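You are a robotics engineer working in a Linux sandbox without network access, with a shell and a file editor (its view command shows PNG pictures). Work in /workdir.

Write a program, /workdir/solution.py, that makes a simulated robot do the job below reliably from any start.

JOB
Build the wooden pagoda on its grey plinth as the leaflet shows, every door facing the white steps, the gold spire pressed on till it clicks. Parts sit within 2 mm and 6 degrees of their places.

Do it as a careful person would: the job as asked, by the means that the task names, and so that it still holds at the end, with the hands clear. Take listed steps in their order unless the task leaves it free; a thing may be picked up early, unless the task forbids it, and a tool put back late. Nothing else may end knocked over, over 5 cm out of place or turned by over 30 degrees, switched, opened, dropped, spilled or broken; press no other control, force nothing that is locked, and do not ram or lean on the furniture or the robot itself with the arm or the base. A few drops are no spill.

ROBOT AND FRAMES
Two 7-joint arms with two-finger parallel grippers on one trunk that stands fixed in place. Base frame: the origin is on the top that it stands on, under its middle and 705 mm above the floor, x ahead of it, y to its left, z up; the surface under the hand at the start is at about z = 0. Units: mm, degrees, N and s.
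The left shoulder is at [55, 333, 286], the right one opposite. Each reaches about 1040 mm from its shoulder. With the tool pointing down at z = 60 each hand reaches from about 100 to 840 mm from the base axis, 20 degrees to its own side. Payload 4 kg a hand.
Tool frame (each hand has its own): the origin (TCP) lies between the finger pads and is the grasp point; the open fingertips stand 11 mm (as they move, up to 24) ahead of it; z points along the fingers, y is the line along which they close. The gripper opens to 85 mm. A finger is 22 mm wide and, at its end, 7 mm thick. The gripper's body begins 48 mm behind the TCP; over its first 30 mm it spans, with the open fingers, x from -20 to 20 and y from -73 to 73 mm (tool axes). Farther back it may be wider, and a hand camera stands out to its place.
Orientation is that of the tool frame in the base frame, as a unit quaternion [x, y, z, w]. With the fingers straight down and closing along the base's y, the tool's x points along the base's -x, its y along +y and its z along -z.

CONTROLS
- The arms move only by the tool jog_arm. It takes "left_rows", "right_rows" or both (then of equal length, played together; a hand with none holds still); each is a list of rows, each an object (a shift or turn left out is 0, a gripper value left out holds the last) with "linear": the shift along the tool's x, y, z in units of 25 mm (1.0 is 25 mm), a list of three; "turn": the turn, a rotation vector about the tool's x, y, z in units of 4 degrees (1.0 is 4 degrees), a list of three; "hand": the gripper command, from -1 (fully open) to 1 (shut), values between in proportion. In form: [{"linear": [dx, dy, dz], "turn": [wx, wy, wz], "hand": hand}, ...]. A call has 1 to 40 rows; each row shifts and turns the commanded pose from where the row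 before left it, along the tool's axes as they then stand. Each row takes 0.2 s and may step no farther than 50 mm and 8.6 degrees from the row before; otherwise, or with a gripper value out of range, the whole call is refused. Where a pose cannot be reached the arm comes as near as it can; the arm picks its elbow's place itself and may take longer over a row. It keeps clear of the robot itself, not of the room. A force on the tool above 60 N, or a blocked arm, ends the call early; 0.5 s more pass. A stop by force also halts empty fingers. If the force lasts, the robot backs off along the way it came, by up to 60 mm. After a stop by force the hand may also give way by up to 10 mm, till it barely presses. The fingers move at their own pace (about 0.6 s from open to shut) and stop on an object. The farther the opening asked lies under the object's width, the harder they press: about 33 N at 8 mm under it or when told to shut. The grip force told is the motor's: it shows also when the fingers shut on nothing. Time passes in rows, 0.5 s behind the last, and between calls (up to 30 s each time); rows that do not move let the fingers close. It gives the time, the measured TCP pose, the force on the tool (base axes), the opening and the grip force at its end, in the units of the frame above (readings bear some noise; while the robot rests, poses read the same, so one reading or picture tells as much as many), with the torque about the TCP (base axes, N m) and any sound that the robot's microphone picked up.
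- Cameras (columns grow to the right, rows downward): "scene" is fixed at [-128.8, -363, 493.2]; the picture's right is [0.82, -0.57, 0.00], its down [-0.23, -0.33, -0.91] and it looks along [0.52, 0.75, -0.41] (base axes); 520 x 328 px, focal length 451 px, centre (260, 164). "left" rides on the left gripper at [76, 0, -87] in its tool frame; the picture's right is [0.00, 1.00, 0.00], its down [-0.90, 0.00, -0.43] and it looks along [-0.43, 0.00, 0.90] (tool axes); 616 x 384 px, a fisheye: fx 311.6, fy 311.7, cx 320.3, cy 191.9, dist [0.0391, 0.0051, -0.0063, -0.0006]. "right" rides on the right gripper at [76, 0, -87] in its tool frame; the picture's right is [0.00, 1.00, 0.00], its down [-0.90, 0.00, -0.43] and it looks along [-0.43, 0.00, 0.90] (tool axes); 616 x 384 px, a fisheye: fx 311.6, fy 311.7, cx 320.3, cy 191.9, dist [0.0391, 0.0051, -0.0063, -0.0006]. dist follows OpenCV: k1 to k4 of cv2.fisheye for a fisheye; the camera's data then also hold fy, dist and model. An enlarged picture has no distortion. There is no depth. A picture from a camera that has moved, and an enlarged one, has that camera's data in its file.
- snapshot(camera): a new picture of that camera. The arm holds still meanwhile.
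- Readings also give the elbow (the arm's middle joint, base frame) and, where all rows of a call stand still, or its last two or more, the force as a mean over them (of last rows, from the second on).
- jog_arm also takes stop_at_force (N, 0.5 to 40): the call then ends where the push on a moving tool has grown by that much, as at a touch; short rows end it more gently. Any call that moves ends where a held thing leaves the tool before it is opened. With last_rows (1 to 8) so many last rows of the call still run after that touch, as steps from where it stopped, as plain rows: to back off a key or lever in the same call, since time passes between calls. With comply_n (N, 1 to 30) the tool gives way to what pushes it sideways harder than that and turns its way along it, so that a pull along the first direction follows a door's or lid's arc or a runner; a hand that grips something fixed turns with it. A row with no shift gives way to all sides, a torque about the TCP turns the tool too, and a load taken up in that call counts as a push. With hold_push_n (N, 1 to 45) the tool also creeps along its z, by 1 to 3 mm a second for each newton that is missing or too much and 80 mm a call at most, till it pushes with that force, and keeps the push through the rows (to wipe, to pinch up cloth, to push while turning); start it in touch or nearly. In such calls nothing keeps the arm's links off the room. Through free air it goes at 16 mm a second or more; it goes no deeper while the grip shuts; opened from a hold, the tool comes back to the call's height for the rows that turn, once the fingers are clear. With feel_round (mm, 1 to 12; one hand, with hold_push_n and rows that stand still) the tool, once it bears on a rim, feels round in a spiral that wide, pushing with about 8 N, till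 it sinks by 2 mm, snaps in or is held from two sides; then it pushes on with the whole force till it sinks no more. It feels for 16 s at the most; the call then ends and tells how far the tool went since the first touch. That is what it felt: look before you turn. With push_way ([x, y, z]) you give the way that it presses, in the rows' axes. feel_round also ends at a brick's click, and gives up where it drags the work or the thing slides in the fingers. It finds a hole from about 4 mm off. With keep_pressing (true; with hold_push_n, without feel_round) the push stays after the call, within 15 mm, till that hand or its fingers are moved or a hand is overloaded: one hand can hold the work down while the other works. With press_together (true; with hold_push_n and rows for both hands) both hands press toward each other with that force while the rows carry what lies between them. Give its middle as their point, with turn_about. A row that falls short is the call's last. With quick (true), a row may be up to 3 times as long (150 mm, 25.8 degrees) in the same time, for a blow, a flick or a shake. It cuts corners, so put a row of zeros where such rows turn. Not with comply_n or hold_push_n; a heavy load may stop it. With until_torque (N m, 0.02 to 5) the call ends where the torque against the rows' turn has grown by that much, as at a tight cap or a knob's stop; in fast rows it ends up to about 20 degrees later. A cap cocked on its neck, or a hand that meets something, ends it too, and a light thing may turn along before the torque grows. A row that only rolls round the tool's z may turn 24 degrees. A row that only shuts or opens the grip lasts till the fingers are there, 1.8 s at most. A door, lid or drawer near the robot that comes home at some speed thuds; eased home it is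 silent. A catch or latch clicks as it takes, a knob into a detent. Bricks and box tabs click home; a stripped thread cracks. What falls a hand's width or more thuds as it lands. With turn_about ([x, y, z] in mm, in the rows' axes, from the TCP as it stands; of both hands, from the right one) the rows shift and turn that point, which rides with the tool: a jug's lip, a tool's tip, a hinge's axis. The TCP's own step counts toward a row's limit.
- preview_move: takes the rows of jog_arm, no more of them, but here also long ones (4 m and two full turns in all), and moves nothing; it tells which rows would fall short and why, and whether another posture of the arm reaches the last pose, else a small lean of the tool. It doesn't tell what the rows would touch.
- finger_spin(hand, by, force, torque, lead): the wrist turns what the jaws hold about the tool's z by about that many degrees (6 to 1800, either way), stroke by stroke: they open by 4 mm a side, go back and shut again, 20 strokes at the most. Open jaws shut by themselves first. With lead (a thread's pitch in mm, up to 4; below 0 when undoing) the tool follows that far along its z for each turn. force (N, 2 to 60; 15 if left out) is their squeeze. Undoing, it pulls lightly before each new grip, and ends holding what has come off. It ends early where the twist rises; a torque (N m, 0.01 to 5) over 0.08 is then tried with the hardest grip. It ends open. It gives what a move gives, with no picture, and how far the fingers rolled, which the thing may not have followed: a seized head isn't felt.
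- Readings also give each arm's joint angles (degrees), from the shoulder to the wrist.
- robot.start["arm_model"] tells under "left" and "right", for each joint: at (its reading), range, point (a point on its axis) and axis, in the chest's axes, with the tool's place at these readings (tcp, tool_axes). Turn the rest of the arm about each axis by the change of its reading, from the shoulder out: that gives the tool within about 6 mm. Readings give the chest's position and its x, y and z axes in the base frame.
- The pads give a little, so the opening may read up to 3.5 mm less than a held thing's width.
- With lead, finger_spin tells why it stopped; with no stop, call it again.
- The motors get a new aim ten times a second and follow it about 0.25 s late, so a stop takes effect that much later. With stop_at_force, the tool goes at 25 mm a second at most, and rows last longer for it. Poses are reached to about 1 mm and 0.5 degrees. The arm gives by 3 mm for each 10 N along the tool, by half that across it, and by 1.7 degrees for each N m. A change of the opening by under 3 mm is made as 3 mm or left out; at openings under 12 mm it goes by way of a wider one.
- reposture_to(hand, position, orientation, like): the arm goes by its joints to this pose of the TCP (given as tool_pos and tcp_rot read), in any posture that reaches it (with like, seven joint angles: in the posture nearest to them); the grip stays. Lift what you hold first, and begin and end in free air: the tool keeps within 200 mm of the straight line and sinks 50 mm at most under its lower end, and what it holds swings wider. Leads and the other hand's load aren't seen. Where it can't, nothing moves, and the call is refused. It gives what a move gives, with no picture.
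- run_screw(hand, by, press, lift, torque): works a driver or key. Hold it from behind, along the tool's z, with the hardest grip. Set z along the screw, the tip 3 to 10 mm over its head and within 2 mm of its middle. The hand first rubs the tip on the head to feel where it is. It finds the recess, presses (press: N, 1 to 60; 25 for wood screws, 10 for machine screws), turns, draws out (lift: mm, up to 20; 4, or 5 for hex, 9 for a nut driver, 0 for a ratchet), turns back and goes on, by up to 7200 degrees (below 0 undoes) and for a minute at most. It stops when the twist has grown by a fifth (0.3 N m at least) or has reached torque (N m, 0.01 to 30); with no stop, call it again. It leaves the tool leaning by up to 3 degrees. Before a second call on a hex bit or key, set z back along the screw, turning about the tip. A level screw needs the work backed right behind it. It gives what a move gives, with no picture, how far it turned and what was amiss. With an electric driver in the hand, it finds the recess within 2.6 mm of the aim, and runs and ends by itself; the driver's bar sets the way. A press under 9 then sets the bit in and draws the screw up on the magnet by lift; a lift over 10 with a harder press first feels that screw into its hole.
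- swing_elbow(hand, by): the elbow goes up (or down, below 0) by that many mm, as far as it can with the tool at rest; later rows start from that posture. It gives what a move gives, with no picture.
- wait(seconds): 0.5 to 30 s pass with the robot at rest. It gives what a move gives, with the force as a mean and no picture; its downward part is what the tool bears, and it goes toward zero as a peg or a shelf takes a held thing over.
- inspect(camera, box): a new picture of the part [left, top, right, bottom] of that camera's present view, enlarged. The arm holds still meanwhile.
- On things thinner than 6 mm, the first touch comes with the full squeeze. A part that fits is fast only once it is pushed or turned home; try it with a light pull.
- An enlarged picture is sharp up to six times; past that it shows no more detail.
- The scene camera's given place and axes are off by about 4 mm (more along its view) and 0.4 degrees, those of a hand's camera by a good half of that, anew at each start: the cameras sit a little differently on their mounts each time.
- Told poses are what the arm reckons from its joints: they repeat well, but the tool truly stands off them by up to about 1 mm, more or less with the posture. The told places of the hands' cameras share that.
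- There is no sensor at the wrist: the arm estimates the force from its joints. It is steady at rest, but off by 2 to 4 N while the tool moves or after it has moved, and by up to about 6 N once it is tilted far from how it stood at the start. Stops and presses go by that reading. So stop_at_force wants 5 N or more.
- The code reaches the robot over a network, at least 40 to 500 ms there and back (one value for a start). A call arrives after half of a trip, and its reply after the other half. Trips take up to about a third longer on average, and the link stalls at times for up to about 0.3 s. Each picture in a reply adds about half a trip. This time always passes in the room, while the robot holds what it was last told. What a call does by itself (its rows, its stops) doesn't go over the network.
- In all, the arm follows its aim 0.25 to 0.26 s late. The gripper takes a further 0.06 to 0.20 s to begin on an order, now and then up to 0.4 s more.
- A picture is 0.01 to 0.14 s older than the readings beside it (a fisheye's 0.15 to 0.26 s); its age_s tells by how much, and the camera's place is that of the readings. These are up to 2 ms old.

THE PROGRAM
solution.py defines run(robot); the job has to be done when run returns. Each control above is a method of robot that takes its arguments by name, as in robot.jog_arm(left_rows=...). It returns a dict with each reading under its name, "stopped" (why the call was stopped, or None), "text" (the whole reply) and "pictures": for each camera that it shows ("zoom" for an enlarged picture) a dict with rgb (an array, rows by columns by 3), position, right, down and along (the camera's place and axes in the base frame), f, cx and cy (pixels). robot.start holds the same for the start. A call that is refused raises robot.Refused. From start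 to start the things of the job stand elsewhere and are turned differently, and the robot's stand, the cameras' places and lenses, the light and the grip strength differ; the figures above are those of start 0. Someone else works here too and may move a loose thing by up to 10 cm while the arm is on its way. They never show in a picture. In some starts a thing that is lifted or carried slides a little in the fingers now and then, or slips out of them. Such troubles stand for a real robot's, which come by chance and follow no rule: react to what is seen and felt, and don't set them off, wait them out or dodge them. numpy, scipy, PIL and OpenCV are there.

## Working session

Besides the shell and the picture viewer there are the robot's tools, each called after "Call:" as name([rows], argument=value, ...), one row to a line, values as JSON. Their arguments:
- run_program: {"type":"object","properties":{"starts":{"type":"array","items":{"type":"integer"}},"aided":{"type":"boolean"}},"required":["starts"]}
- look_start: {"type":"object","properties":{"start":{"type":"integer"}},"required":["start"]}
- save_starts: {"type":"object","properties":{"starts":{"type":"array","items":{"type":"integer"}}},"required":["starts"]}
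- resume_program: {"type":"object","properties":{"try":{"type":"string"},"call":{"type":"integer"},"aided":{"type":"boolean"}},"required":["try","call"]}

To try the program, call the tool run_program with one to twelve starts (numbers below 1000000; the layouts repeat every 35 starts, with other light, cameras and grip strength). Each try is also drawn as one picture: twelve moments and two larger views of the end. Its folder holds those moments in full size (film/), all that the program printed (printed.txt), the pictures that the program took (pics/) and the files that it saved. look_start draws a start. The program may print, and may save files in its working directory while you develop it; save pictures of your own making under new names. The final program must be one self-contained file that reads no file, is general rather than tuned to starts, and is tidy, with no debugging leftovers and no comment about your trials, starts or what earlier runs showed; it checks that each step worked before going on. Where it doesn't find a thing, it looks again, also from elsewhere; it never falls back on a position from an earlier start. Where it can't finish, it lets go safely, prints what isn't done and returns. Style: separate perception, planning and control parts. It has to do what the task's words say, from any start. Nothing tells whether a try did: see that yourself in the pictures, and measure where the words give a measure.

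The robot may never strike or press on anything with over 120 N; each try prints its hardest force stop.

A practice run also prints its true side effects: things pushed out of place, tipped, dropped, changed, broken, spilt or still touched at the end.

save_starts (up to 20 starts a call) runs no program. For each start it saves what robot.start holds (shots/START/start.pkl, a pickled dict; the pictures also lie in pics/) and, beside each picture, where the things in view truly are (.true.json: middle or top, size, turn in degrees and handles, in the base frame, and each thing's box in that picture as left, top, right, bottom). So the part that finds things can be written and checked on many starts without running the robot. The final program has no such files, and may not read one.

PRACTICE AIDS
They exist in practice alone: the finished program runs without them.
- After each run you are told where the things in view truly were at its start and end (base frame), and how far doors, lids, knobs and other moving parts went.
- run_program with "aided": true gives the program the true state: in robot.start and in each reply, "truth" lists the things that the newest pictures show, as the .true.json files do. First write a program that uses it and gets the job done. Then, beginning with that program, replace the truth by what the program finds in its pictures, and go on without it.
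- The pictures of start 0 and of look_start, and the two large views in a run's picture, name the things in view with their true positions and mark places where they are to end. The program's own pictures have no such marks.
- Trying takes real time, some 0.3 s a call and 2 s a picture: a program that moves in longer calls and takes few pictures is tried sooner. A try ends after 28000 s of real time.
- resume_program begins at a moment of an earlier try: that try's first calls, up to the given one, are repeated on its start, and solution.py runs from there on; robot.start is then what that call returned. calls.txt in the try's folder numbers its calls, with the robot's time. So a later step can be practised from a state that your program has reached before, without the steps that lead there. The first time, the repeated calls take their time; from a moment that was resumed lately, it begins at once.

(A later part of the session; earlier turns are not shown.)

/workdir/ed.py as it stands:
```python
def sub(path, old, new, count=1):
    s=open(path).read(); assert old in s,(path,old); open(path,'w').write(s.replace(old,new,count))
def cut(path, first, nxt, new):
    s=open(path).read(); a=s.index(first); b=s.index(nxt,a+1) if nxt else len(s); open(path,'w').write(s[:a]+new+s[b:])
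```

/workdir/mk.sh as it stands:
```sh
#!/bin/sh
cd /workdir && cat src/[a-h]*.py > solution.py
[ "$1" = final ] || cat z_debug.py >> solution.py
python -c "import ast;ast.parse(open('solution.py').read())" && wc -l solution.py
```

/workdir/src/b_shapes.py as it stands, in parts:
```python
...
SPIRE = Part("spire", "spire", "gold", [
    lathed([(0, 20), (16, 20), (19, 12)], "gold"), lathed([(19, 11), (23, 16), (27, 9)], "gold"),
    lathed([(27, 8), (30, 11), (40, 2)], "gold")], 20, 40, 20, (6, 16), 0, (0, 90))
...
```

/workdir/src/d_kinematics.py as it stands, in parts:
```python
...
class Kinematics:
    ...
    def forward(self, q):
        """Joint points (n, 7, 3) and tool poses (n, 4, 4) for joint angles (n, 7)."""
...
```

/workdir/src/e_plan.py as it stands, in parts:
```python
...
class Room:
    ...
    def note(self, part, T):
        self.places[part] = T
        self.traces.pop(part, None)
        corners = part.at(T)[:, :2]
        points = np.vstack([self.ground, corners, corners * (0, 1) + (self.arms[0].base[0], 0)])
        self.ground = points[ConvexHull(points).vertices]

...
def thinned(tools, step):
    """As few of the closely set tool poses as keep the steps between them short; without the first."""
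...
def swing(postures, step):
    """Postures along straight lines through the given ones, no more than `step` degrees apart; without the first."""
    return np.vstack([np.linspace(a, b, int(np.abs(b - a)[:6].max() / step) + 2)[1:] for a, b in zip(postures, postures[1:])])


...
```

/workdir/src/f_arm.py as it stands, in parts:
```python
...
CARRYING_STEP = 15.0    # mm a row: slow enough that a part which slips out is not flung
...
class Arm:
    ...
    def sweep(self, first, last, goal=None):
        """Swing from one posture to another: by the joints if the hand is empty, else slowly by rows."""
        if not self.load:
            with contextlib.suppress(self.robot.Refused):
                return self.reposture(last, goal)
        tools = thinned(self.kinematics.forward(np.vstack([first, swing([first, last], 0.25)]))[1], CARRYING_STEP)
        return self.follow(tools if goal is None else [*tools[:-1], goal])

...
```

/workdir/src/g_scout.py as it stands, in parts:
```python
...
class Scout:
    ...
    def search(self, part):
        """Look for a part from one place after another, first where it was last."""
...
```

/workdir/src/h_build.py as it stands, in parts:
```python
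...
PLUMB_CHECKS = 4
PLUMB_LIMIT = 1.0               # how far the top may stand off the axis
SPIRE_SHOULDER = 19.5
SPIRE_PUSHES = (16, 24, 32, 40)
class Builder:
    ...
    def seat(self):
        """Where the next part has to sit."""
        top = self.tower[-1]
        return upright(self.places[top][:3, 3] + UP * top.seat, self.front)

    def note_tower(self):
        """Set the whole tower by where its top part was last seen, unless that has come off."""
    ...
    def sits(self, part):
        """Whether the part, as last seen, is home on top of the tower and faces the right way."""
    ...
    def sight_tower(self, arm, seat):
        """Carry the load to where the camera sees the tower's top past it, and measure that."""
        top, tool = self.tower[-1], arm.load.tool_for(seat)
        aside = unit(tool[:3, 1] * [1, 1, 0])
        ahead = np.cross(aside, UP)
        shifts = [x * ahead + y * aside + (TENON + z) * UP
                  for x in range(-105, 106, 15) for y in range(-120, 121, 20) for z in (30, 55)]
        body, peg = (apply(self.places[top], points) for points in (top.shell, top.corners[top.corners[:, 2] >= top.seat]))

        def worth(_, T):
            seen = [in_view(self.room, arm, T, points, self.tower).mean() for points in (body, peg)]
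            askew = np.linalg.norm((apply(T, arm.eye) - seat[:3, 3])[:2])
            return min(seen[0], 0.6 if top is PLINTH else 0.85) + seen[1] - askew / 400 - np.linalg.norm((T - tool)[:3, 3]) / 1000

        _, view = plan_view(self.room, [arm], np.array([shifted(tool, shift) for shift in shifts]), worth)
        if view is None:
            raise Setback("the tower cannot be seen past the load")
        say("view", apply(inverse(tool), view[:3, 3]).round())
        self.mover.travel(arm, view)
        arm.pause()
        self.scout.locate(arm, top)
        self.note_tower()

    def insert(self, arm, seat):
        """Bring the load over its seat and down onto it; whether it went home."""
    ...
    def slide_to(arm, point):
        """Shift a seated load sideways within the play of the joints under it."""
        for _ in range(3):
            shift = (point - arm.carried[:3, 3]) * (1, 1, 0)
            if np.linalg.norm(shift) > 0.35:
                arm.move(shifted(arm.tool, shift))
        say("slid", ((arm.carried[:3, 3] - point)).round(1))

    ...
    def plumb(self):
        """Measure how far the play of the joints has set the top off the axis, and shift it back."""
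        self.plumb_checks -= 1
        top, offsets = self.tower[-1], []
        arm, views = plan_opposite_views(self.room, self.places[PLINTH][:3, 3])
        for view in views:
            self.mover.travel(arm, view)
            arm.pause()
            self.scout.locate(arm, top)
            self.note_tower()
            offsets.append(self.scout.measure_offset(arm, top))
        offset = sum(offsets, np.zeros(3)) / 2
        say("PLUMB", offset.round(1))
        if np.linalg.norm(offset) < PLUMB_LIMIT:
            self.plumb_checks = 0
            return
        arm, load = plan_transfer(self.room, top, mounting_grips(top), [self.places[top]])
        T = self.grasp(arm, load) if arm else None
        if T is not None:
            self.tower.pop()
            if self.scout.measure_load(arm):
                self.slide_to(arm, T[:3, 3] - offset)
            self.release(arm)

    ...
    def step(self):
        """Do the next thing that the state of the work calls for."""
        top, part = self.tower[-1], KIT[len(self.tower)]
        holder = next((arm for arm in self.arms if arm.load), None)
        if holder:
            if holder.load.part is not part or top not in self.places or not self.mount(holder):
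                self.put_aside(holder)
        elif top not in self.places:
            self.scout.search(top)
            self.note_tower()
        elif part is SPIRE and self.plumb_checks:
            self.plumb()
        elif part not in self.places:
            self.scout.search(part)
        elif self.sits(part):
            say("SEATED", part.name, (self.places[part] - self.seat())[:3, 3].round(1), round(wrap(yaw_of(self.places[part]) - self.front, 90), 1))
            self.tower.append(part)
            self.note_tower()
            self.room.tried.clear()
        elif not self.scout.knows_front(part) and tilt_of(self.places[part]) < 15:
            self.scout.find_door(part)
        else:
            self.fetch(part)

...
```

```bash
cd /workdir && cat src/c2_find.py z_debug.py t13.py dev.py ev.sh lg.sh
```

```text
@functools.cache
def skin_of(part):
    """Surface points of a part, their normals, and which of them have its main colour."""
    skins = [solid.skin(part.width / 13) for solid in part.solids]
    coloured = [np.full(len(points), solid.colour in (part.colour, "white")) for solid, (points, _) in zip(part.solids, skins)]
    return *(np.vstack(column) for column in zip(*skins)), np.concatenate(coloured)


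def colour_pattern(part, T, eye):
    """Points that should show the part's colour, and points on it and round it that should not."""
    eye = apply(inverse(T), eye)
    points, normals, coloured = skin_of(part)
    facing = (unit(eye - points) * normals).sum(1)
    seen = facing > 0.25 + 0.75 * (np.arange(len(points)) * 0.618034 % 1)
    seen &= ~hidden(eye, points, [(part.solids + part.extras, np.eye(4))])
    rims = []
    for solid in part.solids:
        rim, directions = solid.outline(eye, part.width / 12)
        across = unit(np.cross(directions, rim - eye))
        rims.append(rim + across * np.sign((across * (rim - solid.middle)).sum(1))[:, None] * (1.5 + 0.03 * part.width))
    rim = np.vstack(rims)
    rim = rim[~hidden(eye, eye + 2 * (rim - eye), [(part.solids, np.eye(4))], 1.0)]
    return [apply(T, group) for group in (points[seen & coloured], points[seen & ~coloured], rim)]


def colour_scores(picture, part, T, shifts, covers=()):
    """How well the part's colour pattern matches at each shift of its pose; 1 is perfect."""
    coloured, plain, rim = colour_pattern(part, T, picture.eye)
    backdrop = [([solid for solid in solids if solid.colour == part.colour], place) for solids, place in covers]
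    means = []
    for points in coloured, plain, rim[~hidden(picture.eye, 3 * rim - 2 * picture.eye, backdrop, 1.0)]:
        points = points[~hidden(picture.eye, points, covers, 1.0)]
        pixels = picture.project(points + np.reshape(shifts, (-1, 1, 3)))
        shown = picture.inside(pixels)
        means.append((sample(picture.colours[part.colour], pixels) * shown).sum(1) / np.maximum(shown.sum(1), len(points) / 2 + 8))
    return means[0] - np.maximum(means[1] - 0.15, means[2])


def match_colour(picture, part, guess, radius, yaws=(0,), covers=()):
    """The best score and pose among level shifts and turns of the guess."""
    step = max(1.0, part.width / 20, radius / 12)
    line = np.arange(-np.ceil(radius / step), np.ceil(radius / step) + 1) * step
    shifts = np.array([(x, y, 0) for x in line for y in line])
    middle, best = apply(guess, part.middle), (-1.0, guess)
    for yaw in yaws:
        T = upright(middle, yaw) @ upright(-middle) @ guess
        scores = colour_scores(picture, part, T, shifts, covers) - 0.01 * np.linalg.norm(shifts, axis=1) / max(radius, 1)
        best = max(best, (scores.max(), shifted(T, shifts[scores.argmax()])), key=lambda found: found[0])
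    return best


def all_yaws(part, T):
    """The turns about the vertical that give a part in this pose a new look."""
    period = part.period if tilt_of(T) < 5 else 360
    return np.arange(0, max(period, 1), 10)


def unexplained(picture, colour, covers):
    """A mask of the pixels in which no known body shows this colour or bare wood."""
    mask = np.ones((picture.height, picture.width), np.uint8)
    solids = [(solid, T) for solids, T in covers for solid in solids]
    for solid, T in sorted(solids, key=lambda body: -np.linalg.norm(apply(body[1], body[0].middle) - picture.eye)):
        alike = solid.colour in (colour, "wood")
        corners = apply(T, solid.corners + (4 if alike else -4) * unit(solid.corners - solid.middle))
        cv2.fillConvexPoly(mask, cv2.convexHull(picture.project(corners).clip(-9999, 9999).astype(np.int32)), int(not alike))
    return mask


def colour_patches(picture, part, level, covers, cell=1.5):
    """Middles and half sizes of the patches that could be the part, on a map of the level within reach."""
    mask = (picture.colours[part.colour] > 0.5).astype(np.uint8) * unexplained(picture, part.colour, covers)
    frame = picture.on_level(list(itertools.product((0, picture.width), (0, picture.height))), level)[:, :2]
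    low, high = (np.clip(corner, *WORK_AREA) for corner in (frame.min(0), frame.max(0)))
    grid = np.stack(np.broadcast_arrays(*np.meshgrid(*(np.arange(a, b + cell, cell) for a, b in zip(low, high))), level), -1)
    pixels = picture.project(grid)
    mask = sample(mask, pixels) * picture.inside(pixels, 0)
    gap, speck = (np.ones((2 * int(size / cell) + 1,) * 2, np.uint8) for size in (5 if part.extras else 2, part.width / 11))
    mask = cv2.morphologyEx(cv2.morphologyEx(mask, cv2.MORPH_CLOSE, gap), cv2.MORPH_OPEN, speck)
    for contour in cv2.findContours(mask, cv2.RETR_LIST, cv2.CHAIN_APPROX_SIMPLE)[0]:
        if 0.4 < cv2.contourArea(cv2.convexHull(contour)) * (cell / part.width) ** 2 < 6:
            outline = grid[contour[:, 0, 1], contour[:, 0, 0]]
            yield (outline.min(0) + outline.max(0)) / 2, np.ptp(outline, axis=0).max() / 2


def lying(part, tip, roll=0.0, floor=TRAY_FLOOR):
    """The part at rest on the floor, tipped by an angle over an edge or, with a roll, a corner."""
    T = pose(rotation=spin((1, 0, 0), tip) @ spin(UP, roll))
    return shifted(T, UP * (floor - part.foot(T)))


def settled(part, T):
    """The pose into which the part tips, over its lowest corner, when it is let go."""
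    turn = min((tilt_of(T) - rest for rest in part.rests), key=abs)
    corner = part.corners[part.at(T)[:, 2].argmin()]
    return nudged(T, corner, np.array([0, 0, 0, *turn * unit(np.cross(T[:3, 2], UP))]))


def fallen_stances(part, floor):
    """The ways in which a part may lie after a fall."""
    return [lying(part, tip, roll, floor) for tip in (0, 15, 30, 50, 70, 90, 115, 145, 180)
            for roll in ((0, 45) if part.period and tip % 90 else (0,))]


def set_in_line(part, stance, eye, point):
    """The part in this stance with its middle on the line of sight through a point."""
    middle = apply(stance, part.middle)
    return shifted(stance, eye + (point - eye) * (middle[2] - eye[2]) / (point[2] - eye[2]) - middle)


def matches(picture, part, stances, point, radius, covers):
    """Colour scores and rough poses near a line of sight, for each stance and quarter turn; the best first."""
    found = []
    for stance in stances:
        guess, yaws = set_in_line(part, stance, picture.eye, point), all_yaws(part, stance)
        found += [match_colour(picture, part, guess, radius, quarter, covers)
                  for quarter in np.array_split(yaws, max(1, len(yaws) // 9))]
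    return sorted(found, key=lambda match: -match[0])


def candidates(picture, part, stances, covers):
    """Scores and rough poses of all that looks like the part in one of these stances."""
    found = [matches(picture, part, stances, middle, 8 + max(0, half - part.width / 2) * 0.7, covers)[0]
             for middle, half in colour_patches(picture, part, part.foot(stances[0]) + part.height / 3, covers)]
    return sorted((match for match in found if match[0] > 0.4), key=lambda match: -match[0])


@dataclass
class Sighting:
    pose: np.ndarray
    colour: float
    agreement: float
    coverage: float

    @property
    def quality(self):
        return self.colour + self.agreement

    @property
    def good(self):
        return self.coverage > 0.35 and self.agreement > 0.65 and self.quality > (1.15 if self.agreement > 0.95 else 1.35)


def best_of(sightings):
    return max(sightings, key=lambda sighting: sighting.quality)


def judge(picture, part, guess, doubt, covers, axes=np.eye(3), reach=5.0):
    """Fit the part's outline from the guess, and rate the result."""
    fit = fit_edges(picture, part.solids, guess, doubt, covers, part.extras, reach, axes)
    return Sighting(fit.pose, colour_scores(picture, part, fit.pose, np.zeros(3), covers)[0], fit.agreement, fit.coverage)


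def measure(picture, part, guess, doubt, covers, axes=np.eye(3)):
    """The part's pose near the guess; a doubtful fit is tried again from poses round it."""
    best = best_of(judge(picture, part, guess, doubt, covers, axes, reach) for reach in (5.0, 1.5))
    scatter = np.random.default_rng(0).normal(size=(60, 6)) * doubt @ np.kron(np.eye(2), axes).T
    for spread in (1.5, 0.5):
        if best.agreement > 0.9:
            break
        starts = [nudged(guess, part.middle, spread * change) for change in scatter]
        starts.sort(key=lambda T: -colour_scores(picture, part, T, np.zeros(3), covers)[0])
        best = best_of([best, *(judge(picture, part, T, doubt, covers, axes) for T in starts[:3]),
                        judge(picture, part, best.pose, doubt, covers, axes, 1.5)])
        guess = best.pose
    return best


def recognise(picture, part, stances, point, doubt, covers):
    """The best sighting of the part near a line of sight, in one of these stances and turned in any way."""
    best = best_of(judge(picture, part, T, doubt, covers) for _, T in matches(picture, part, stances, point, 14, covers)[:10])
    return best_of([best, measure(picture, part, best.pose, doubt, covers)]) if best.quality > 1 else best


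def steps_show(picture, T):
    """Whether the plinth in this pose has its pale steps at its front."""
    def brightness(ys, z):
        points = apply(T, [(x, y, z) for x in np.linspace(-14, 14, 8) for y in ys])
        return np.log(np.median(sample(picture.rgb, picture.project(points))) + 2)

    return brightness((-50, -47, -44), 19.5) - brightness((-35, -32, -29), 24) > 0.1


def wall_kinds(picture, part, T, covers=()):
    """'door', 'window' or None for a storey's front, right, back and left wall."""
    kinds = []
    for yaw in (0, 90, 180, 270):
        wall = T @ upright((0, 0, 0), yaw) @ pose((0, -part.width / 2, 0))
        patches = [apply(wall, [(x * part.width, 0, z) for x in xs for z in zs])
                   for zs in ((4, 5.5, 7), np.linspace(14, 21, 8)) for xs in (np.linspace(-0.1, 0.1, 9), (-0.38, 0.38))]
        points = np.vstack(patches)
        facing = unit(picture.eye - wall[:3, 3]) @ -wall[:3, 1]
        if facing < 0.15 or hidden(picture.eye, points, covers, 1.0).any() or not picture.inside(picture.project(points)).all():
            kinds.append(None)
            continue
        colours = np.array([np.log(sample(picture.rgb, picture.project(patch)).mean(0) + 2) for patch in patches])
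        (foot_red, _, _), (red, green, _) = colours[::2] - colours[1::2]
        kinds.append("door" if max(foot_red, red) < -0.4 else "window" if foot_red > -0.45 and red > 0 and green > 0.3 else None)
    return kinds


def read_fingers(picture, tool, opening):
    """From the open pads: the camera's misplacement (tool axes) and the colour of grey."""
    fit = max((fit_edges(picture, pads(opening), tool @ pose((0, 0, depth)), [4, 4, 4, 0, 0, 0]) for depth in (-4, 0, 4)),
              key=lambda found: found.agreement)
    tip = fingertip(opening)
    sides = [(10.8, s * (opening / 2 + y), tip - back) for s in (-1, 1) for y in (3.5, 4.5, 5.5) for back in range(7, 33)]
    white = sample(picture.rgb, picture.project(apply(fit.pose, sides))).mean(0)
    return fit.agreement, -apply(inverse(tool), fit.pose[:3, 3]), white

import pickle, sys, time
_measure = measure


def measure(picture, part, guess, doubt, covers, axes=np.eye(3)):
    s = _measure(picture, part, guess, doubt, covers, axes)
    pickle.dump(dict(n=picture.number, eye=picture.eye, white=picture.white, part=part.name, guess=guess, pose=s.pose, doubt=doubt, axes=axes,
                     who=sys._getframe(1).f_code.co_name, tool=picture.tool, opening=picture.opening, q=(s.colour, s.agreement, s.coverage)), open("fits.pkl", "ab"))
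    return s


_picture = Arm.picture
_pictures = [0]


def _numbered(self, box):
    p = _picture(self, box)
    p.number, p.white, p.tool, p.opening = _pictures[0], self.white, self.tool, self.opening
    _pictures[0] += 1
    return p


Arm.picture = _numbered
_run = run


def run(robot):
    try:
        _run(robot)
    except Setback as e:
        print("SETBACK", e)
    print("cpu", round(time.process_time()))
    print("\n" * 3 + " " * 2000)


_rest_all = Builder.build


def inspect_tower(self, stage=0):
    axis = self.places[PLINTH][:3, 3]
    for yaw in range(0, 360, 60):
        tool = upright(axis, yaw) @ pose((100, 0, 275), tool_axes(180, 0))
        try:
            arm, _ = plan_view(self.room, self.arms, tool[None], lambda a, T: 1)
            if arm is None:
                continue
            self.mover.travel(arm, tool)
        except Setback:
            continue
        arm.pause()
        px = arm.pixels(np.vstack([apply(self.places[p], p.corners) for p in KIT]))
        pic = arm.picture([*(px.min(0) - 8).clip(0), *np.minimum(px.max(0) + 8, (616, 384))])
        pickle.dump(dict(stage=stage, n=pic.number, eye=pic.eye, white=pic.white, tool=pic.tool, yaw=yaw, arm=arm.name, places=[self.places[p] for p in KIT]), open("final.pkl", "ab"))


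def build(self):
    _rest_all(self)
    if len(self.tower) < len(KIT):
        return
    inspect_tower(self)


Builder.build = build

_follow, _dropped, _rng = Arm.follow, set(), np.random.default_rng()
DROP_RATE = 0.025


def follow(self, tools, opening=None, **options):
    if self.load and not options and "truth" in self.robot.start and self.load.part not in _dropped and DROP_PARTS in self.load.part.name:
        hits = np.flatnonzero(_rng.uniform(size=len(tools)) < DROP_RATE)
        if len(hits) and (tools[hits[0]] @ self.load.grip)[2, 3] > 30 and np.linalg.norm((tools[-1] - self.tool)[:3, 3]) > 8:
            _dropped.add(self.load.part)
            _follow(self, tools[:hits[0] + 1])
            load, self.load = self.load, None
            self.grip(load.width + 12)
            self.load = load
            say("TEST DROP")
            self.grip(0)
    return _follow(self, tools, opening, **options)


DROP_PARTS = ""
Arm.follow = follow
# offline: can fallen parts be righted?
exec(open('t5.py').read().split("if __name__")[0])
rng=np.random.default_rng(int(sys.argv[1])); stat=collections.Counter()
for trial in range(int(sys.argv[2])):
    n=rng.integers(35); b=builder(n); k=rng.integers(7); p=LEAFLET_ORDER[k]
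    for q in LEAFLET_ORDER[:k]: b.places[q]=b.seat(); b.tower.append(q)
    home=b.places.pop(p); tip=rng.choice(p.rests[1:])
    while True:
        u=rng.uniform(); xy=home[:2,3]*(1-u)+u*b.seat()[:2,3]+rng.normal(size=2)*45
        T=upright([*xy,0],rng.uniform(0,360))@lying(p,tip,90*rng.integers(4) if p.period else 0,floor=3)
        pts=apply(T,p.shell)
        if min(s.distance(apply(inverse(X),pts)).min() for S,X in b.room.bodies() for s in S)>2: break
    b.room.note(p,T); seats=seats_like(p,b.seat()); log=[]; t0=time.time(); ok=False
    for a in b.arms: setq(a,RESTING); a.opening=85; a.load=None
    for step in range(5):
        T=b.places[p]
        arm,load=plan_transfer(b.room,p,mounting_grips(p),seats)
        if arm: ok=True; break
        S=b.stopovers(p,T); arm,load=plan_transfer(b.room,p,righting_grips(p,T),*S)
        if arm is None: log.append('NONE'); break
        pick=load.tool_for(T); r1=plan_route(b.room,arm,raised(pick,70))
        arm.load=load; del b.places[p]; arm.opening=load.width; setq(arm,arm.kinematics.solve(raised(pick,30))[0]); goal=plan_goal(b.room,arm,*S); r2=plan_route(b.room,arm,load.tool_for(raised(goal,35)))
        log.append(f"{arm.name[0]}{180-tilt_of(pick):.0f}>{180-tilt_of(load.tool_for(goal)):.0f}:t{tilt_of(goal):.0f}"+('' if r1 else '!1')+('' if r2 else '!2'))
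        arm.load=None; arm.opening=85; setq(arm,RESTING); b.room.note(p,settled(p,goal))
    stat[p.kind,int(tip),ok]+=1
    print(n,p.name,tip,xy.round(),ok,' '.join(log),round(time.time()-t0),flush=True)
print(sorted(stat.items()))
import json, glob, pickle, os, sys
exec(''.join(open(f).read() for f in sorted(glob.glob('/workdir/src/[a-e]*.py'))))
np.set_printoptions(precision=2,suppress=True,linewidth=170)
def load(path, white=(1,1,1)):
    d=json.load(open(path[:-4]+'.json')); d['rgb']=cv2.imread(path)[:,:,::-1].copy(); return Picture(d,white)
def tname(p): return 'pagoda '+p.name if ' ' not in p.name else p.name.replace(' ',' pagoda ')
def tpose(p,t):
    T=upright([*t['centre'][:2],t['foot_top_z'][0]],t['yaw'])
    return T@pose((0,4.5,0)) if p is PLINTH else T
def tool_of(pic):
    A=np.array([[0,1,0],[-0.9026,0,-0.4305],[-0.4305,0,0.9026]]).T
    R=pic.axes@A.T
    return pose(pic.eye-R@[76,0,-87],R)
def overlay(pic,bodies,covers=(),k=1,gain=None):
    im=pic.rgb[:,:,::-1].astype(float); im=np.clip(im*(gain or 110/im.mean()),0,255).astype(np.uint8)
    im=cv2.resize(im,None,fx=k,fy=k,interpolation=cv2.INTER_CUBIC)
    for solids,T in bodies:
        P,N,_=visible_outline(pic,solids,T,covers,(),1.0)
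        for u,v in pic.project(P): cv2.circle(im,(int(round((u+.5)*k-.5)),int(round((v+.5)*k-.5))),0,(255,255,0),1)
    return im
def tile(ims,cols,name,sc=1):
    ims=[cv2.resize(i,None,fx=sc,fy=sc,interpolation=cv2.INTER_AREA) if sc!=1 else i for i in ims]
    h=max(i.shape[0] for i in ims); w=max(i.shape[1] for i in ims)
    ims=[cv2.copyMakeBorder(i,0,h-i.shape[0],0,w-i.shape[1],0) for i in ims]
    while len(ims)%cols: ims.append(np.zeros_like(ims[0]))
    cv2.imwrite(name,np.vstack([np.hstack(ims[k:k+cols]) for k in range(0,len(ims),cols)]))
SURV=sorted(glob.glob('/workdir/runs/00[89]_start*'))
def survey_zooms(d):
    tr=json.load(open(d+'/truth.json')); names=sorted(n for n in tr if 'pagoda' in n)
    for k,n in enumerate(names):
        p=[q for q in KIT if tname(q)==n][0]
        yield p,load(sorted(glob.glob(d+'/pics/*zoom.png'))[6+k]),tpose(p,tr[n])
def calib(path):
    pic=load(path); return read_fingers(pic,tool_of(pic),85.2)
def loadc(path,cal):
    pic=load(path,cal[2]); pic.eye=pic.eye+tool_of(pic)[:3,:3]@cal[1]; return pic
def zooms(d): return sorted(glob.glob(d+'/pics/*zoom.png'),key=lambda f:int(os.path.basename(f).split('_')[0]))
def recs(f):
    f=open(f,'rb')
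    while True:
        try: yield pickle.load(f)
        except EOFError: return
def fits(d):
    out=[]; f=open(d+'/fits.pkl','rb'); z=zooms(d)
    while True:
        try: r=pickle.load(f)
        except EOFError: return out
        r['file']=z[r['n']]; r['P']=[p for p in KIT if p.name==r['part']][0]; out.append(r)
def fpic(r):
    p=load(r['file'],r['white']); p.eye=r['eye']; return p
def fover(r,T=None):
    im=overlay(fpic(r),[(r['P'].solids,r['pose'] if T is None else T)]); cv2.putText(im,f"{r['n']} {r['who']} {r['part']}",(4,16),0,0.55,(255,255,255),1); return im
def truth(n):
    tr={}
    for f in glob.glob(f'/workdir/shots/{n%35}/pics/*.true.json'):
        for t in json.load(open(f))['things']: tr[t['name']]=t
    return tr
#!/bin/sh
# events of runs
for d in "$@"; do echo "== $d"; grep -E '^(Setback|SLIP|aside|confirm|PLUMB|slid|Not done|The pagoda|Traceback|[A-Za-z]*Error|cpu)' $d/printed.txt | grep -v 'slipped out' | cut -c1-120 | uniq -c | sed 's/^ *1 //' | head -${N:-40}; done
#!/bin/sh
# compact log
grep -v '^ *$' $1/printed.txt | grep -v -E '^(walls|hover|view)' | sed 's/the force on the tool changed by as much.*/F/; s/stopped in row/row/' | cut -c1-${2:-170}
```

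```bash
cd /workdir && cp -r src src_v2 && python - <<'E'
from ed import *
h='src/h_build.py'
sub(h,'''PLUMB_LIMIT = 1.0               # how far the top may stand off the axis
''','''PLUMB_LIMIT = 1.2               # how far the top may stand off the axis
PLUMB_GAIN = 1.3                # the arm and the pads give way by part of a small shift
''')
sub(h,'''            self.note_tower()
            offsets.append(''','''            self.note_tower()
            self.room.note(SPIRE, self.seat())
            offsets.append(''')
sub(h,"self.slide_to(arm, T[:3, 3] - offset)","self.slide_to(arm, T[:3, 3] - PLUMB_GAIN * offset)")
sub(h,'''        elif part is SPIRE and self.plumb_checks:
            self.plumb()
        elif part not in self.places:
            self.scout.search(part)
''','''        elif part not in self.places:
            self.scout.search(part)
        elif part is SPIRE and self.sits(part) and self.plumb_checks:
            self.plumb()
''')
f='src/f_arm.py'
sub(f,'''        tools = thinned(self.kinematics.forward(np.vstack([first, swing([first, last], 0.25)]))[1], CARRYING_STEP)
''','''        postures = np.linspace(first, last, 4 * int(np.abs(np.subtract(last, first)).max()) + 2)
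        tools = thinned(self.kinematics.forward(postures)[1], CARRYING_STEP)
''')
E
./mk.sh; cat t5.py; ls runs | tail -20; grep -h '^lead\|^confirm' runs/024_start68/printed.txt | head -60
```

```text
1927 solution.py
# offline planning test on all layouts
exec(open("dev.py").read()); exec("".join(open(f).read() for f in sorted(glob.glob("src/[f-h]*.py"))))
import time
class R: Refused=ValueError
def setq(arm,q): arm.joints=np.array(q,float); arm.tool=arm.kinematics.forward(q)[1][0]
def builder(n):
    r=R(); r.start=pickle.load(open(f'shots/{n}/start.pkl','rb')); b=Builder(r); tr=truth(n)
    for p in KIT: b.room.note(p,tpose(p,tr[tname(p)]))
    b.note_tower()
    for p in LEAFLET_ORDER: b.room.spots[p]=b.places[p]
    return b
if __name__=='__main__':
  for n in map(int,sys.argv[1:]) if sys.argv[1:] else range(35):
    b=builder(n); t0=time.time(); out=[]
    for p in LEAFLET_ORDER:
        seat=b.seat(); seats=seats_like(p,seat); home=b.places[p]; word=''
        G=mounting_grips(p); grips,costs=G.poses,G.costs
        for arm in b.arms:
            for a in b.arms: setq(a,RESTING); a.opening=85; a.load=None
            b.places[p]=home
            cost=costs+station_costs(b.room,arm,p,[home],G)[0]+station_costs(b.room,arm,p,seats,G).min(0)
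            order=[i for i in np.argsort(cost) if np.isfinite(cost[i])]
            for i in order[:1]+order[-1:]:
                for a in b.arms: setq(a,RESTING); a.opening=85; a.load=None
                b.places[p]=home; load=Load(p,grips[i],G.width)
                pick=load.tool_for(home); r1=plan_route(b.room,arm,raised(pick,70))
                del b.places[p]; arm.load=load; arm.opening=p.grip_width; setq(arm,arm.kinematics.solve(raised(pick,30))[0])
                tool=load.tool_for(plan_goal(b.room,arm,seats))
                r2=plan_route(b.room,arm,raised(tool,40))
                b.places[p]=seat; arm.load=None; arm.opening=85; setq(arm,arm.kinematics.solve(raised(tool,70))[0])
                r3=plan_route(b.room,arm,arm.kinematics.forward(RESTING)[1][0],RESTING)
                word+=f"{arm.name[0]}{cost[i]:.0f}"+''.join('' if x else f'!{k}' for k,x in enumerate((r1,r2,r3)))
        out.append(word or 'NONE')
        b.places[p]=seat; b.tower.append(p)
    print(n,' '.join(f'{o:17s}' for o in out),round(time.time()-t0,1),flush=True)
021_start19
021_start21
022_start22
022_start23
022_start25
022_start26
022_start27
022_start28
022_start32
022_start34
023_start26
023_start62
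023_start63
023_start64
024_start64
024_start65
024_start66
024_start67
024_start68
024_start69
lead 0.99 plinth [[353.4 454.8  -2.9] y-172.0 t0.0 c0.99 a0.97 v1.00]
lead 0.94 small storey [[230.4 209.    1.9] y71.4 t0.0 c0.97 a0.94 v1.00]
lead 0.87 medium storey [[237.4 293.3   1.7] y3.3 t0.0 c0.96 a0.97 v1.00]
lead 0.87 medium roof [[334.6 244.7   3.7] y82.3 t0.0 c0.99 a0.99 v1.00]
lead 0.86 large storey [[213.9 692.5   0.7] y70.6 t0.0 c0.90 a0.99 v1.00]
lead 0.85 spire [[216.1 786.6   3.9] y-1.6 t0.0 c0.99 a0.95 v1.00]
lead 0.69 small roof [[311.6 666.5   0.1] y-1.3 t0.0 c0.96 a0.99 v1.00]
lead 0.61 large roof [[315.  797.7   1.3] y-3.3 t0.0 c0.94 a1.00 v1.00]
lead 0.94 large storey [[242.6 546.4  41.5] y-169.9 t179.7 c0.98 a0.98 v1.00]
confirm large storey [[241.8 546.   41.1] y22.8 t179.7 c0.96 a1.00 v1.00]
lead 0.88 medium storey [[228.3 369.9  38.7] y86.9 t144.9 c0.89 a0.99 v1.00]
confirm medium storey [[229.2 369.1  38.8] y86.6 t145.0 c0.91 a1.00 v1.00]
lead 0.94 medium roof [[334.6 241.9   4.9] y-12.5 t0.3 c0.99 a0.98 v1.00]
confirm medium roof [[334.8 242.3   5.1] y-12.5 t0.3 c0.97 a1.00 v1.00]
lead 0.92 small storey [[229.6 210.8   3.2] y73.8 t0.4 c0.96 a0.99 v1.00]
confirm small storey [[230.3 211.6   3.3] y74.3 t0.4 c0.92 a0.97 v1.00]
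lead 0.79 small roof [[558.2 181.4  38.8] y112.1 t123.8 c0.87 a0.99 v0.66]
confirm small roof [[556.5 210.   19.2] y92.6 t117.7 c0.87 a0.98 v1.00]
lead 0.8 small roof [[558.6 178.2  34.6] y-11.0 t142.1 c0.75 a0.68 v0.84]
confirm small roof [[557.9 200.7  30.8] y-23.2 t126.1 c0.41 a0.42 v0.97]
lead 0.94 small roof [[418.1 421.1  29.3] y15.7 t26.2 c0.82 a0.92 v0.20]
lead 0.85 small roof [[601.7 755.1  46.7] y43.9 t115.3 c0.73 a0.64 v0.84]
lead 0.85 small roof [[453.  404.7  47. ] y-54.2 t111.2 c0.96 a0.89 v0.71]
confirm small roof [[418.7 420.   51.9] y-73.6 t101.9 c0.17 a0.24 v0.83]
lead 0.8 small roof [[608.3 753.1  50.7] y76.2 t75.5 c0.58 a0.54 v1.00]
lead 0.61 small roof [[562.  767.5  33.9] y-59.1 t144.8 c0.45 a0.48 v1.00]
lead 0.56 small roof [[566.3 744.3  52.4] y16.5 t74.2 c0.56 a0.53 v1.00]
lead 0.97 small roof [[ 312.9 -392.4   30. ] y-168.7 t142.0 c0.77 a0.60 v0.77]
lead 0.88 small roof [[328.3 589.3  53.3] y-118.3 t97.2 c0.81 a0.91 v0.18]
lead 0.85 small roof [[ 289.8 -385.6   35.6] y-154.0 t144.6 c0.76 a0.46 v0.79]
lead 0.78 small roof [[365.7  77.9  42.9] y91.2 t146.8 c0.81 a0.24 v1.00]
lead 0.68 small roof [[555.8 231.4   3. ] y0.0 t0.0 c0.00 a0.00 v0.00]
lead 0.67 small roof [[363.3 129.8  54.4] y63.9 t79.8 c0.60 a0.39 v1.00]
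lead 0.52 small roof [[599.4 787.2  38.9] y130.3 t170.8 c0.48 a0.57 v1.00]
lead 0.61 small roof [[560.2 750.5  44.7] y-37.5 t98.0 c0.66 a0.59 v1.00]
lead 0.5 small roof [[556.2 780.4  38.8] y-110.3 t142.4 c0.46 a0.51 v1.00]
lead 0.91 small roof [[271.7 454.5  33.4] y2.3 t142.4 c0.94 a0.83 v0.29]
lead 0.69 small roof [[370.8  98.1  35.4] y174.2 t166.7 c0.73 a0.23 v1.00]
lead 0.54 small roof [[557.2 800.1  33.6] y-161.4 t142.4 c0.51 a0.56 v1.00]
lead 0.74 small roof [[362.   99.5  35.4] y-140.3 t167.7 c0.75 a0.23 v1.00]
lead 0.55 small roof [[567.8 745.8  47.8] y-14.6 t94.4 c0.69 a0.59 v1.00]
lead 0.81 small roof [[363.   86.   26.8] y-95.1 t155.1 c0.78 a0.30 v1.00]
lead 0.7 small roof [[565.2 796.1  60.9] y-60.0 t68.4 c0.73 a0.62 v0.58]
lead 0.62 small roof [[370.5 111.1  37.6] y154.8 t147.8 c0.68 a0.26 v1.00]
lead 0.88 small roof [[612.  765.5  59.3] y82.5 t111.7 c0.75 a0.57 v1.00]
lead 0.75 small roof [[572.3 180.6   3. ] y0.0 t0.0 c0.00 a0.00 v0.00]
lead 0.75 small roof [[358.2 103.8  36. ] y-158.9 t165.9 c0.77 a0.21 v1.00]
lead 0.68 small roof [[ 305.6 -171.6   53. ] y137.0 t109.8 c0.50 a0.37 v0.87]
lead 0.67 small roof [[556.1 793.6  60.1] y-75.1 t74.1 c0.74 a0.50 v1.00]
lead 0.67 small roof [[545.7 791.1  69.9] y-74.5 t72.1 c0.79 a0.52 v1.00]
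lead 0.65 small roof [[359.9 111.   37.2] y0.1 t167.9 c0.74 a0.26 v1.00]
lead 0.58 small roof [[567.1 820.6   3. ] y0.0 t0.0 c0.00 a0.00 v0.00]
lead 0.77 small roof [[363.   97.4  35.7] y169.1 t171.9 c0.74 a0.23 v1.00]
lead 0.66 small roof [[550.6 796.1  51.7] y-83.7 t71.0 c0.30 a0.69 v0.40]
lead 0.73 small roof [[363.1 104.8  33.6] y-5.0 t45.4 c0.66 a0.41 v1.00]
lead 0.65 small roof [[540.5 189.3  51.2] y78.6 t114.0 c0.51 a0.85 v1.00]
confirm small roof [[537.8 205.6  49.9] y99.2 t109.2 c0.73 a0.66 v1.00]
lead 0.84 small roof [[291.1 370.7  39.5] y106.2 t156.9 c0.97 a0.88 v0.28]
lead 0.59 small roof [[377.2 114.5  37.1] y-94.5 t149.1 c0.57 a0.31 v1.00]
lead 0.57 small roof [[549.2 752.1  31.3] y-41.3 t84.5 c0.64 a0.39 v1.00]
```

```bash
cd /workdir && ./lg.sh runs/024_start68 150 | grep -v '^lead' | tail -60; ls runs/024_start68 runs/024_start68/film
```

```text
located small roof [[354.2 455.2 176.2] y-171.1 t0.0 c0.97 a0.98 v1.00] change [-3.   2.4  0. ]
offset [[353.9 455.9  -0.7] y-171.9 t0.0 c0.99 a0.99 v0.35] [[354.1 455.3 176. ] y-171.1 t0.0 c0.97 a0.98 v1.00]
PLUMB [ 0.8 -1.   0. ]
located small roof [[355.5 453.1 177.1] y-170.9 t0.1 c0.77 a0.97 v1.00] change [ 1.2 -2.1  0.9]
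before closing [[355.6 453.3 177.4] y-170.9 t0.1 c0.82 a0.97 v0.84] change [0.1 0.2 0.2]
held small roof [[355.5 453.2 177.1] y-170.9 t0.2 c0.82 a0.97 v0.77] change [-0.2 -0.8  0.4] [0.4 0.1 0.1]
slid [-0.3  0.1 -0.4]
located small roof [[355.  453.3 177.1] y-170.9 t0.3 c0.76 a0.96 v1.00] change [ 0.5 -1.2  0.4]
SEATED small roof [ 0.7 -1.9  0.9] 0.2
located small roof [[356.4 453.  176.5] y-171.1 t0.1 c0.84 a0.99 v1.00] change [ 1.4 -0.2 -0.6]
offset [[355.8 454.1  -0.6] y-172.0 t0.0 c1.00 a0.98 v0.41] [[356.5 452.9 176.3] y-171.2 t0.0 c0.83 a0.98 v1.00]
located small roof [[353.8 455.5 176.1] y-171.1 t0.0 c0.98 a0.98 v1.00] change [-2.6  2.5 -0.4]
offset [[354.1 455.9  -0.7] y-171.9 t0.0 c0.98 a0.99 v0.35] [[353.6 455.6 176. ] y-171.1 t0.0 c0.97 a0.97 v1.00]
PLUMB [ 0.1 -0.8  0. ]
plan spire left lean 0
located spire [[218.6 786.1   5.3] y-2.5 t0.1 c1.00 a0.92 v1.00] change [ 2.6 -0.5  1.4]
before closing [[218.5 786.4   5.8] y-2.7 t0.1 c0.96 a0.99 v1.00] change [-0.1  0.2  0.5]
held spire [[218.1 786.1  35.3] y-2.6 t1.0 c0.96 a0.99 v0.73] change [ 0.4 -0.5  0.2] [-0.  -0.8 -0. ]
  reply 1520.8 thud, thud None
TEST DROP
SLIP spire [302. 465. 237.]
Setback: the spire slipped out of the fingers.
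confirm spire [[275.5 461.3  13. ] y-80.8 t105.9 c0.74 a0.99 v1.00]
Setback: no hand can take the spire as it lies.
confirm spire [[276.  461.1  12.2] y-82.6 t104.7 c0.80 a0.99 v1.00]
Setback: no hand can take the spire as it lies.
confirm spire [[276.6 461.   11.6] y-80.1 t103.8 c0.74 a0.99 v1.00]
Setback: no hand can take the spire as it lies.
confirm spire [[276.5 459.7  11. ] y-77.2 t104.9 c0.77 a0.95 v1.00]
plan spire right lean -96
located spire [[276.1 463.4  11.7] y-75.9 t104.6 c0.90 a0.98 v1.00] change [-0.4  3.6  0.7]
before closing [[275.9 463.6  12. ] y-74.0 t103.7 c0.64 a0.97 v1.00] change [-0.2  0.2  0.3]
held spire [[275.8 463.6  42. ] y-74.4 t104.9 c0.88 a0.97 v0.72] change [-0.   0.5 -0.6] [ 0.  -1.3 -0.1]
aside spire [214. 213.  18.] 90 105
held spire [[213.3 214.3  52.3] y88.9 t104.5 c0.97 a0.97 v0.82] change [ 0.1 -0.1  0. ] [-0.   0.1  0.5]
  reply 1704.8 None row 10 (right hand): F
located spire [[210.4 213.2  14.2] y89.9 t90.3 c0.93 a0.97 v1.00] change [-0.9  1.2 -0.3]
plan spire right lean -48
located spire [[211.9 213.   16. ] y89.9 t89.4 c0.93 a0.98 v1.00] change [ 1.4 -0.2  1.7]
before closing [[211.9 213.1  16.1] y89.7 t90.0 c0.74 a0.95 v1.00] change [-0.   0.1  0.1]
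held spire [[212.5 212.7  47. ] y89.7 t90.0 c0.80 a0.96 v0.83] change [ 0.3  1.2 -0.2] [-0.   0.2 -0. ]
aside spire [231. 211.   4.] -106 0
held spire [[230.6 210.9  39.3] y-105.9 t0.3 c0.92 a0.95 v0.81] change [ 0.1  0.  -0. ] [-0.   0.3 -0.1]
  reply 1740.9 None row 8 (right hand): F
located spire [[230.  210.9   6.1] y-104.3 t0.2 c0.95 a0.88 v1.00] change [ 0.2 -0.5 -0.7]
plan spire left lean -14
located spire [[229.2 210.    6.4] y-104.0 t0.2 c0.95 a0.98 v1.00] change [-0.8 -0.9  0.3]
before closing [[228.7 210.7   5.8] y-104.4 t0.1 c0.90 a0.99 v1.00] change [-0.5  0.7 -0.6]
held spire [[228.3 210.5  36. ] y-104.3 t0.9 c0.95 a0.96 v0.82] change [-0.6 -0.4  0.6] [-0.2 -0.8  0. ]
located small roof [[355.3 453.6 176.9] y-170.9 t0.3 c0.80 a0.97 v1.00] change [ 1.5 -2.   0.8]
held spire [[308.7 417.7 243.5] y-21.2 t0.2 c0.97 a0.97 v0.73] change [ 0.  -0.1 -0.1] [ 0.  -0.1 -0. ]
held spire [[355.1 452.2 224.9] y-20.7 t0.3 c0.97 a0.97 v0.76] change [-0.  -0.   0.1] [ 0.  -0.1 -0. ]
  reply 1795.7 None row 12 (left hand): F
lowered spire [0.53 0.43 1.67]
  reply 1803.3 snap row 10 (left hand): F
pressed 16 [1.54 0.17 0.56] 15.6
located spire [[356.7 454.9 207.3] y-20.3 t0.9 c0.97 a0.98 v1.00] change [2.3 1.4 0.8]
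SEATED spire [1.4 1.3 2.4] -29.4
The pagoda is built.
cpu 584
runs/024_start68:
calls.txt
film
film.png
final.pkl
fits.pkl
pics
printed.txt
solution.py

runs/024_start68/film:
00_0s.png
01_55s.png
02_107s.png
03_170s.png
04_270s.png
05_428s.png
06_657s.png
07_820s.png
08_1017s.png
09_1261s.png
10_1557s.png
11_1853s.png
```

```bash
cd /workdir && ./lg.sh runs/024_start68 150 | grep -n -E 'small roof' | grep -v '^[0-9]*:lead' | head -30; ./lg.sh runs/024_start68 150 | grep -n -E 'lead.*small roof' | awk '$0 ~ /a0\.[89]|a1\.0/' | head -30
```

```text
156:plan small roof left lean 0
157:located small roof [[314.4 663.3   3.5] y-1.3 t0.1 c0.90 a0.92 v1.00] change [ 2.8 -3.1  3.4]
159:held small roof [[314.5 664.2  34.7] y-1.3 t0.4 c0.93 a0.99 v0.71] change [ 1.7 -0.8 -1.2] [ 0.2 -0.  -0. ]
161:held small roof [[281.8 443.6 216.4] y-81.4 t0.6 c0.85 a0.98 v0.72] change [ 0.1  0.1 -0.1] [-0.1  0.3 -0. ]
163:SLIP small roof [356. 454. 209.]
164:Setback: the small roof slipped out of the fingers.
166:confirm small roof [[556.5 210.   19.2] y92.6 t117.7 c0.87 a0.98 v1.00]
168:confirm small roof [[557.9 200.7  30.8] y-23.2 t126.1 c0.41 a0.42 v0.97]
172:confirm small roof [[418.7 420.   51.9] y-73.6 t101.9 c0.17 a0.24 v0.83]
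191:Setback: the small roof is nowhere to be seen.
206:confirm small roof [[537.8 205.6  49.9] y99.2 t109.2 c0.73 a0.66 v1.00]
211:confirm small roof [[354.8 453.  176.8] y-170.7 t0.4 c0.94 a0.96 v1.00]
212:SEATED small roof [-0.7 -0.6 -0.5] 1.0
213:located small roof [[357.3 452.8 176.2] y-171.1 t0.1 c0.83 a0.99 v1.00] change [ 2.4 -0.3 -0.6]
215:located small roof [[354.2 455.2 176.2] y-171.1 t0.0 c0.97 a0.98 v1.00] change [-3.   2.4  0. ]
218:located small roof [[355.5 453.1 177.1] y-170.9 t0.1 c0.77 a0.97 v1.00] change [ 1.2 -2.1  0.9]
220:held small roof [[355.5 453.2 177.1] y-170.9 t0.2 c0.82 a0.97 v0.77] change [-0.2 -0.8  0.4] [0.4 0.1 0.1]
222:located small roof [[355.  453.3 177.1] y-170.9 t0.3 c0.76 a0.96 v1.00] change [ 0.5 -1.2  0.4]
223:SEATED small roof [ 0.7 -1.9  0.9] 0.2
224:located small roof [[356.4 453.  176.5] y-171.1 t0.1 c0.84 a0.99 v1.00] change [ 1.4 -0.2 -0.6]
226:located small roof [[353.8 455.5 176.1] y-171.1 t0.0 c0.98 a0.98 v1.00] change [-2.6  2.5 -0.4]
268:located small roof [[355.3 453.6 176.9] y-170.9 t0.3 c0.80 a0.97 v1.00] change [ 1.5 -2.   0.8]
9:lead 0.69 small roof [[311.6 666.5   0.1] y-1.3 t0.0 c0.96 a0.99 v1.00]
165:lead 0.79 small roof [[558.2 181.4  38.8] y112.1 t123.8 c0.87 a0.99 v0.66]
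169:lead 0.94 small roof [[418.1 421.1  29.3] y15.7 t26.2 c0.82 a0.92 v0.20]
171:lead 0.85 small roof [[453.  404.7  47. ] y-54.2 t111.2 c0.96 a0.89 v0.71]
177:lead 0.88 small roof [[328.3 589.3  53.3] y-118.3 t97.2 c0.81 a0.91 v0.18]
185:lead 0.91 small roof [[271.7 454.5  33.4] y2.3 t142.4 c0.94 a0.83 v0.29]
205:lead 0.65 small roof [[540.5 189.3  51.2] y78.6 t114.0 c0.51 a0.85 v1.00]
207:lead 0.84 small roof [[291.1 370.7  39.5] y106.2 t156.9 c0.97 a0.88 v0.28]
210:lead 0.71 small roof [[354.1 451.8 176.3] y-170.9 t0.5 c0.88 a0.98 v0.77]
```

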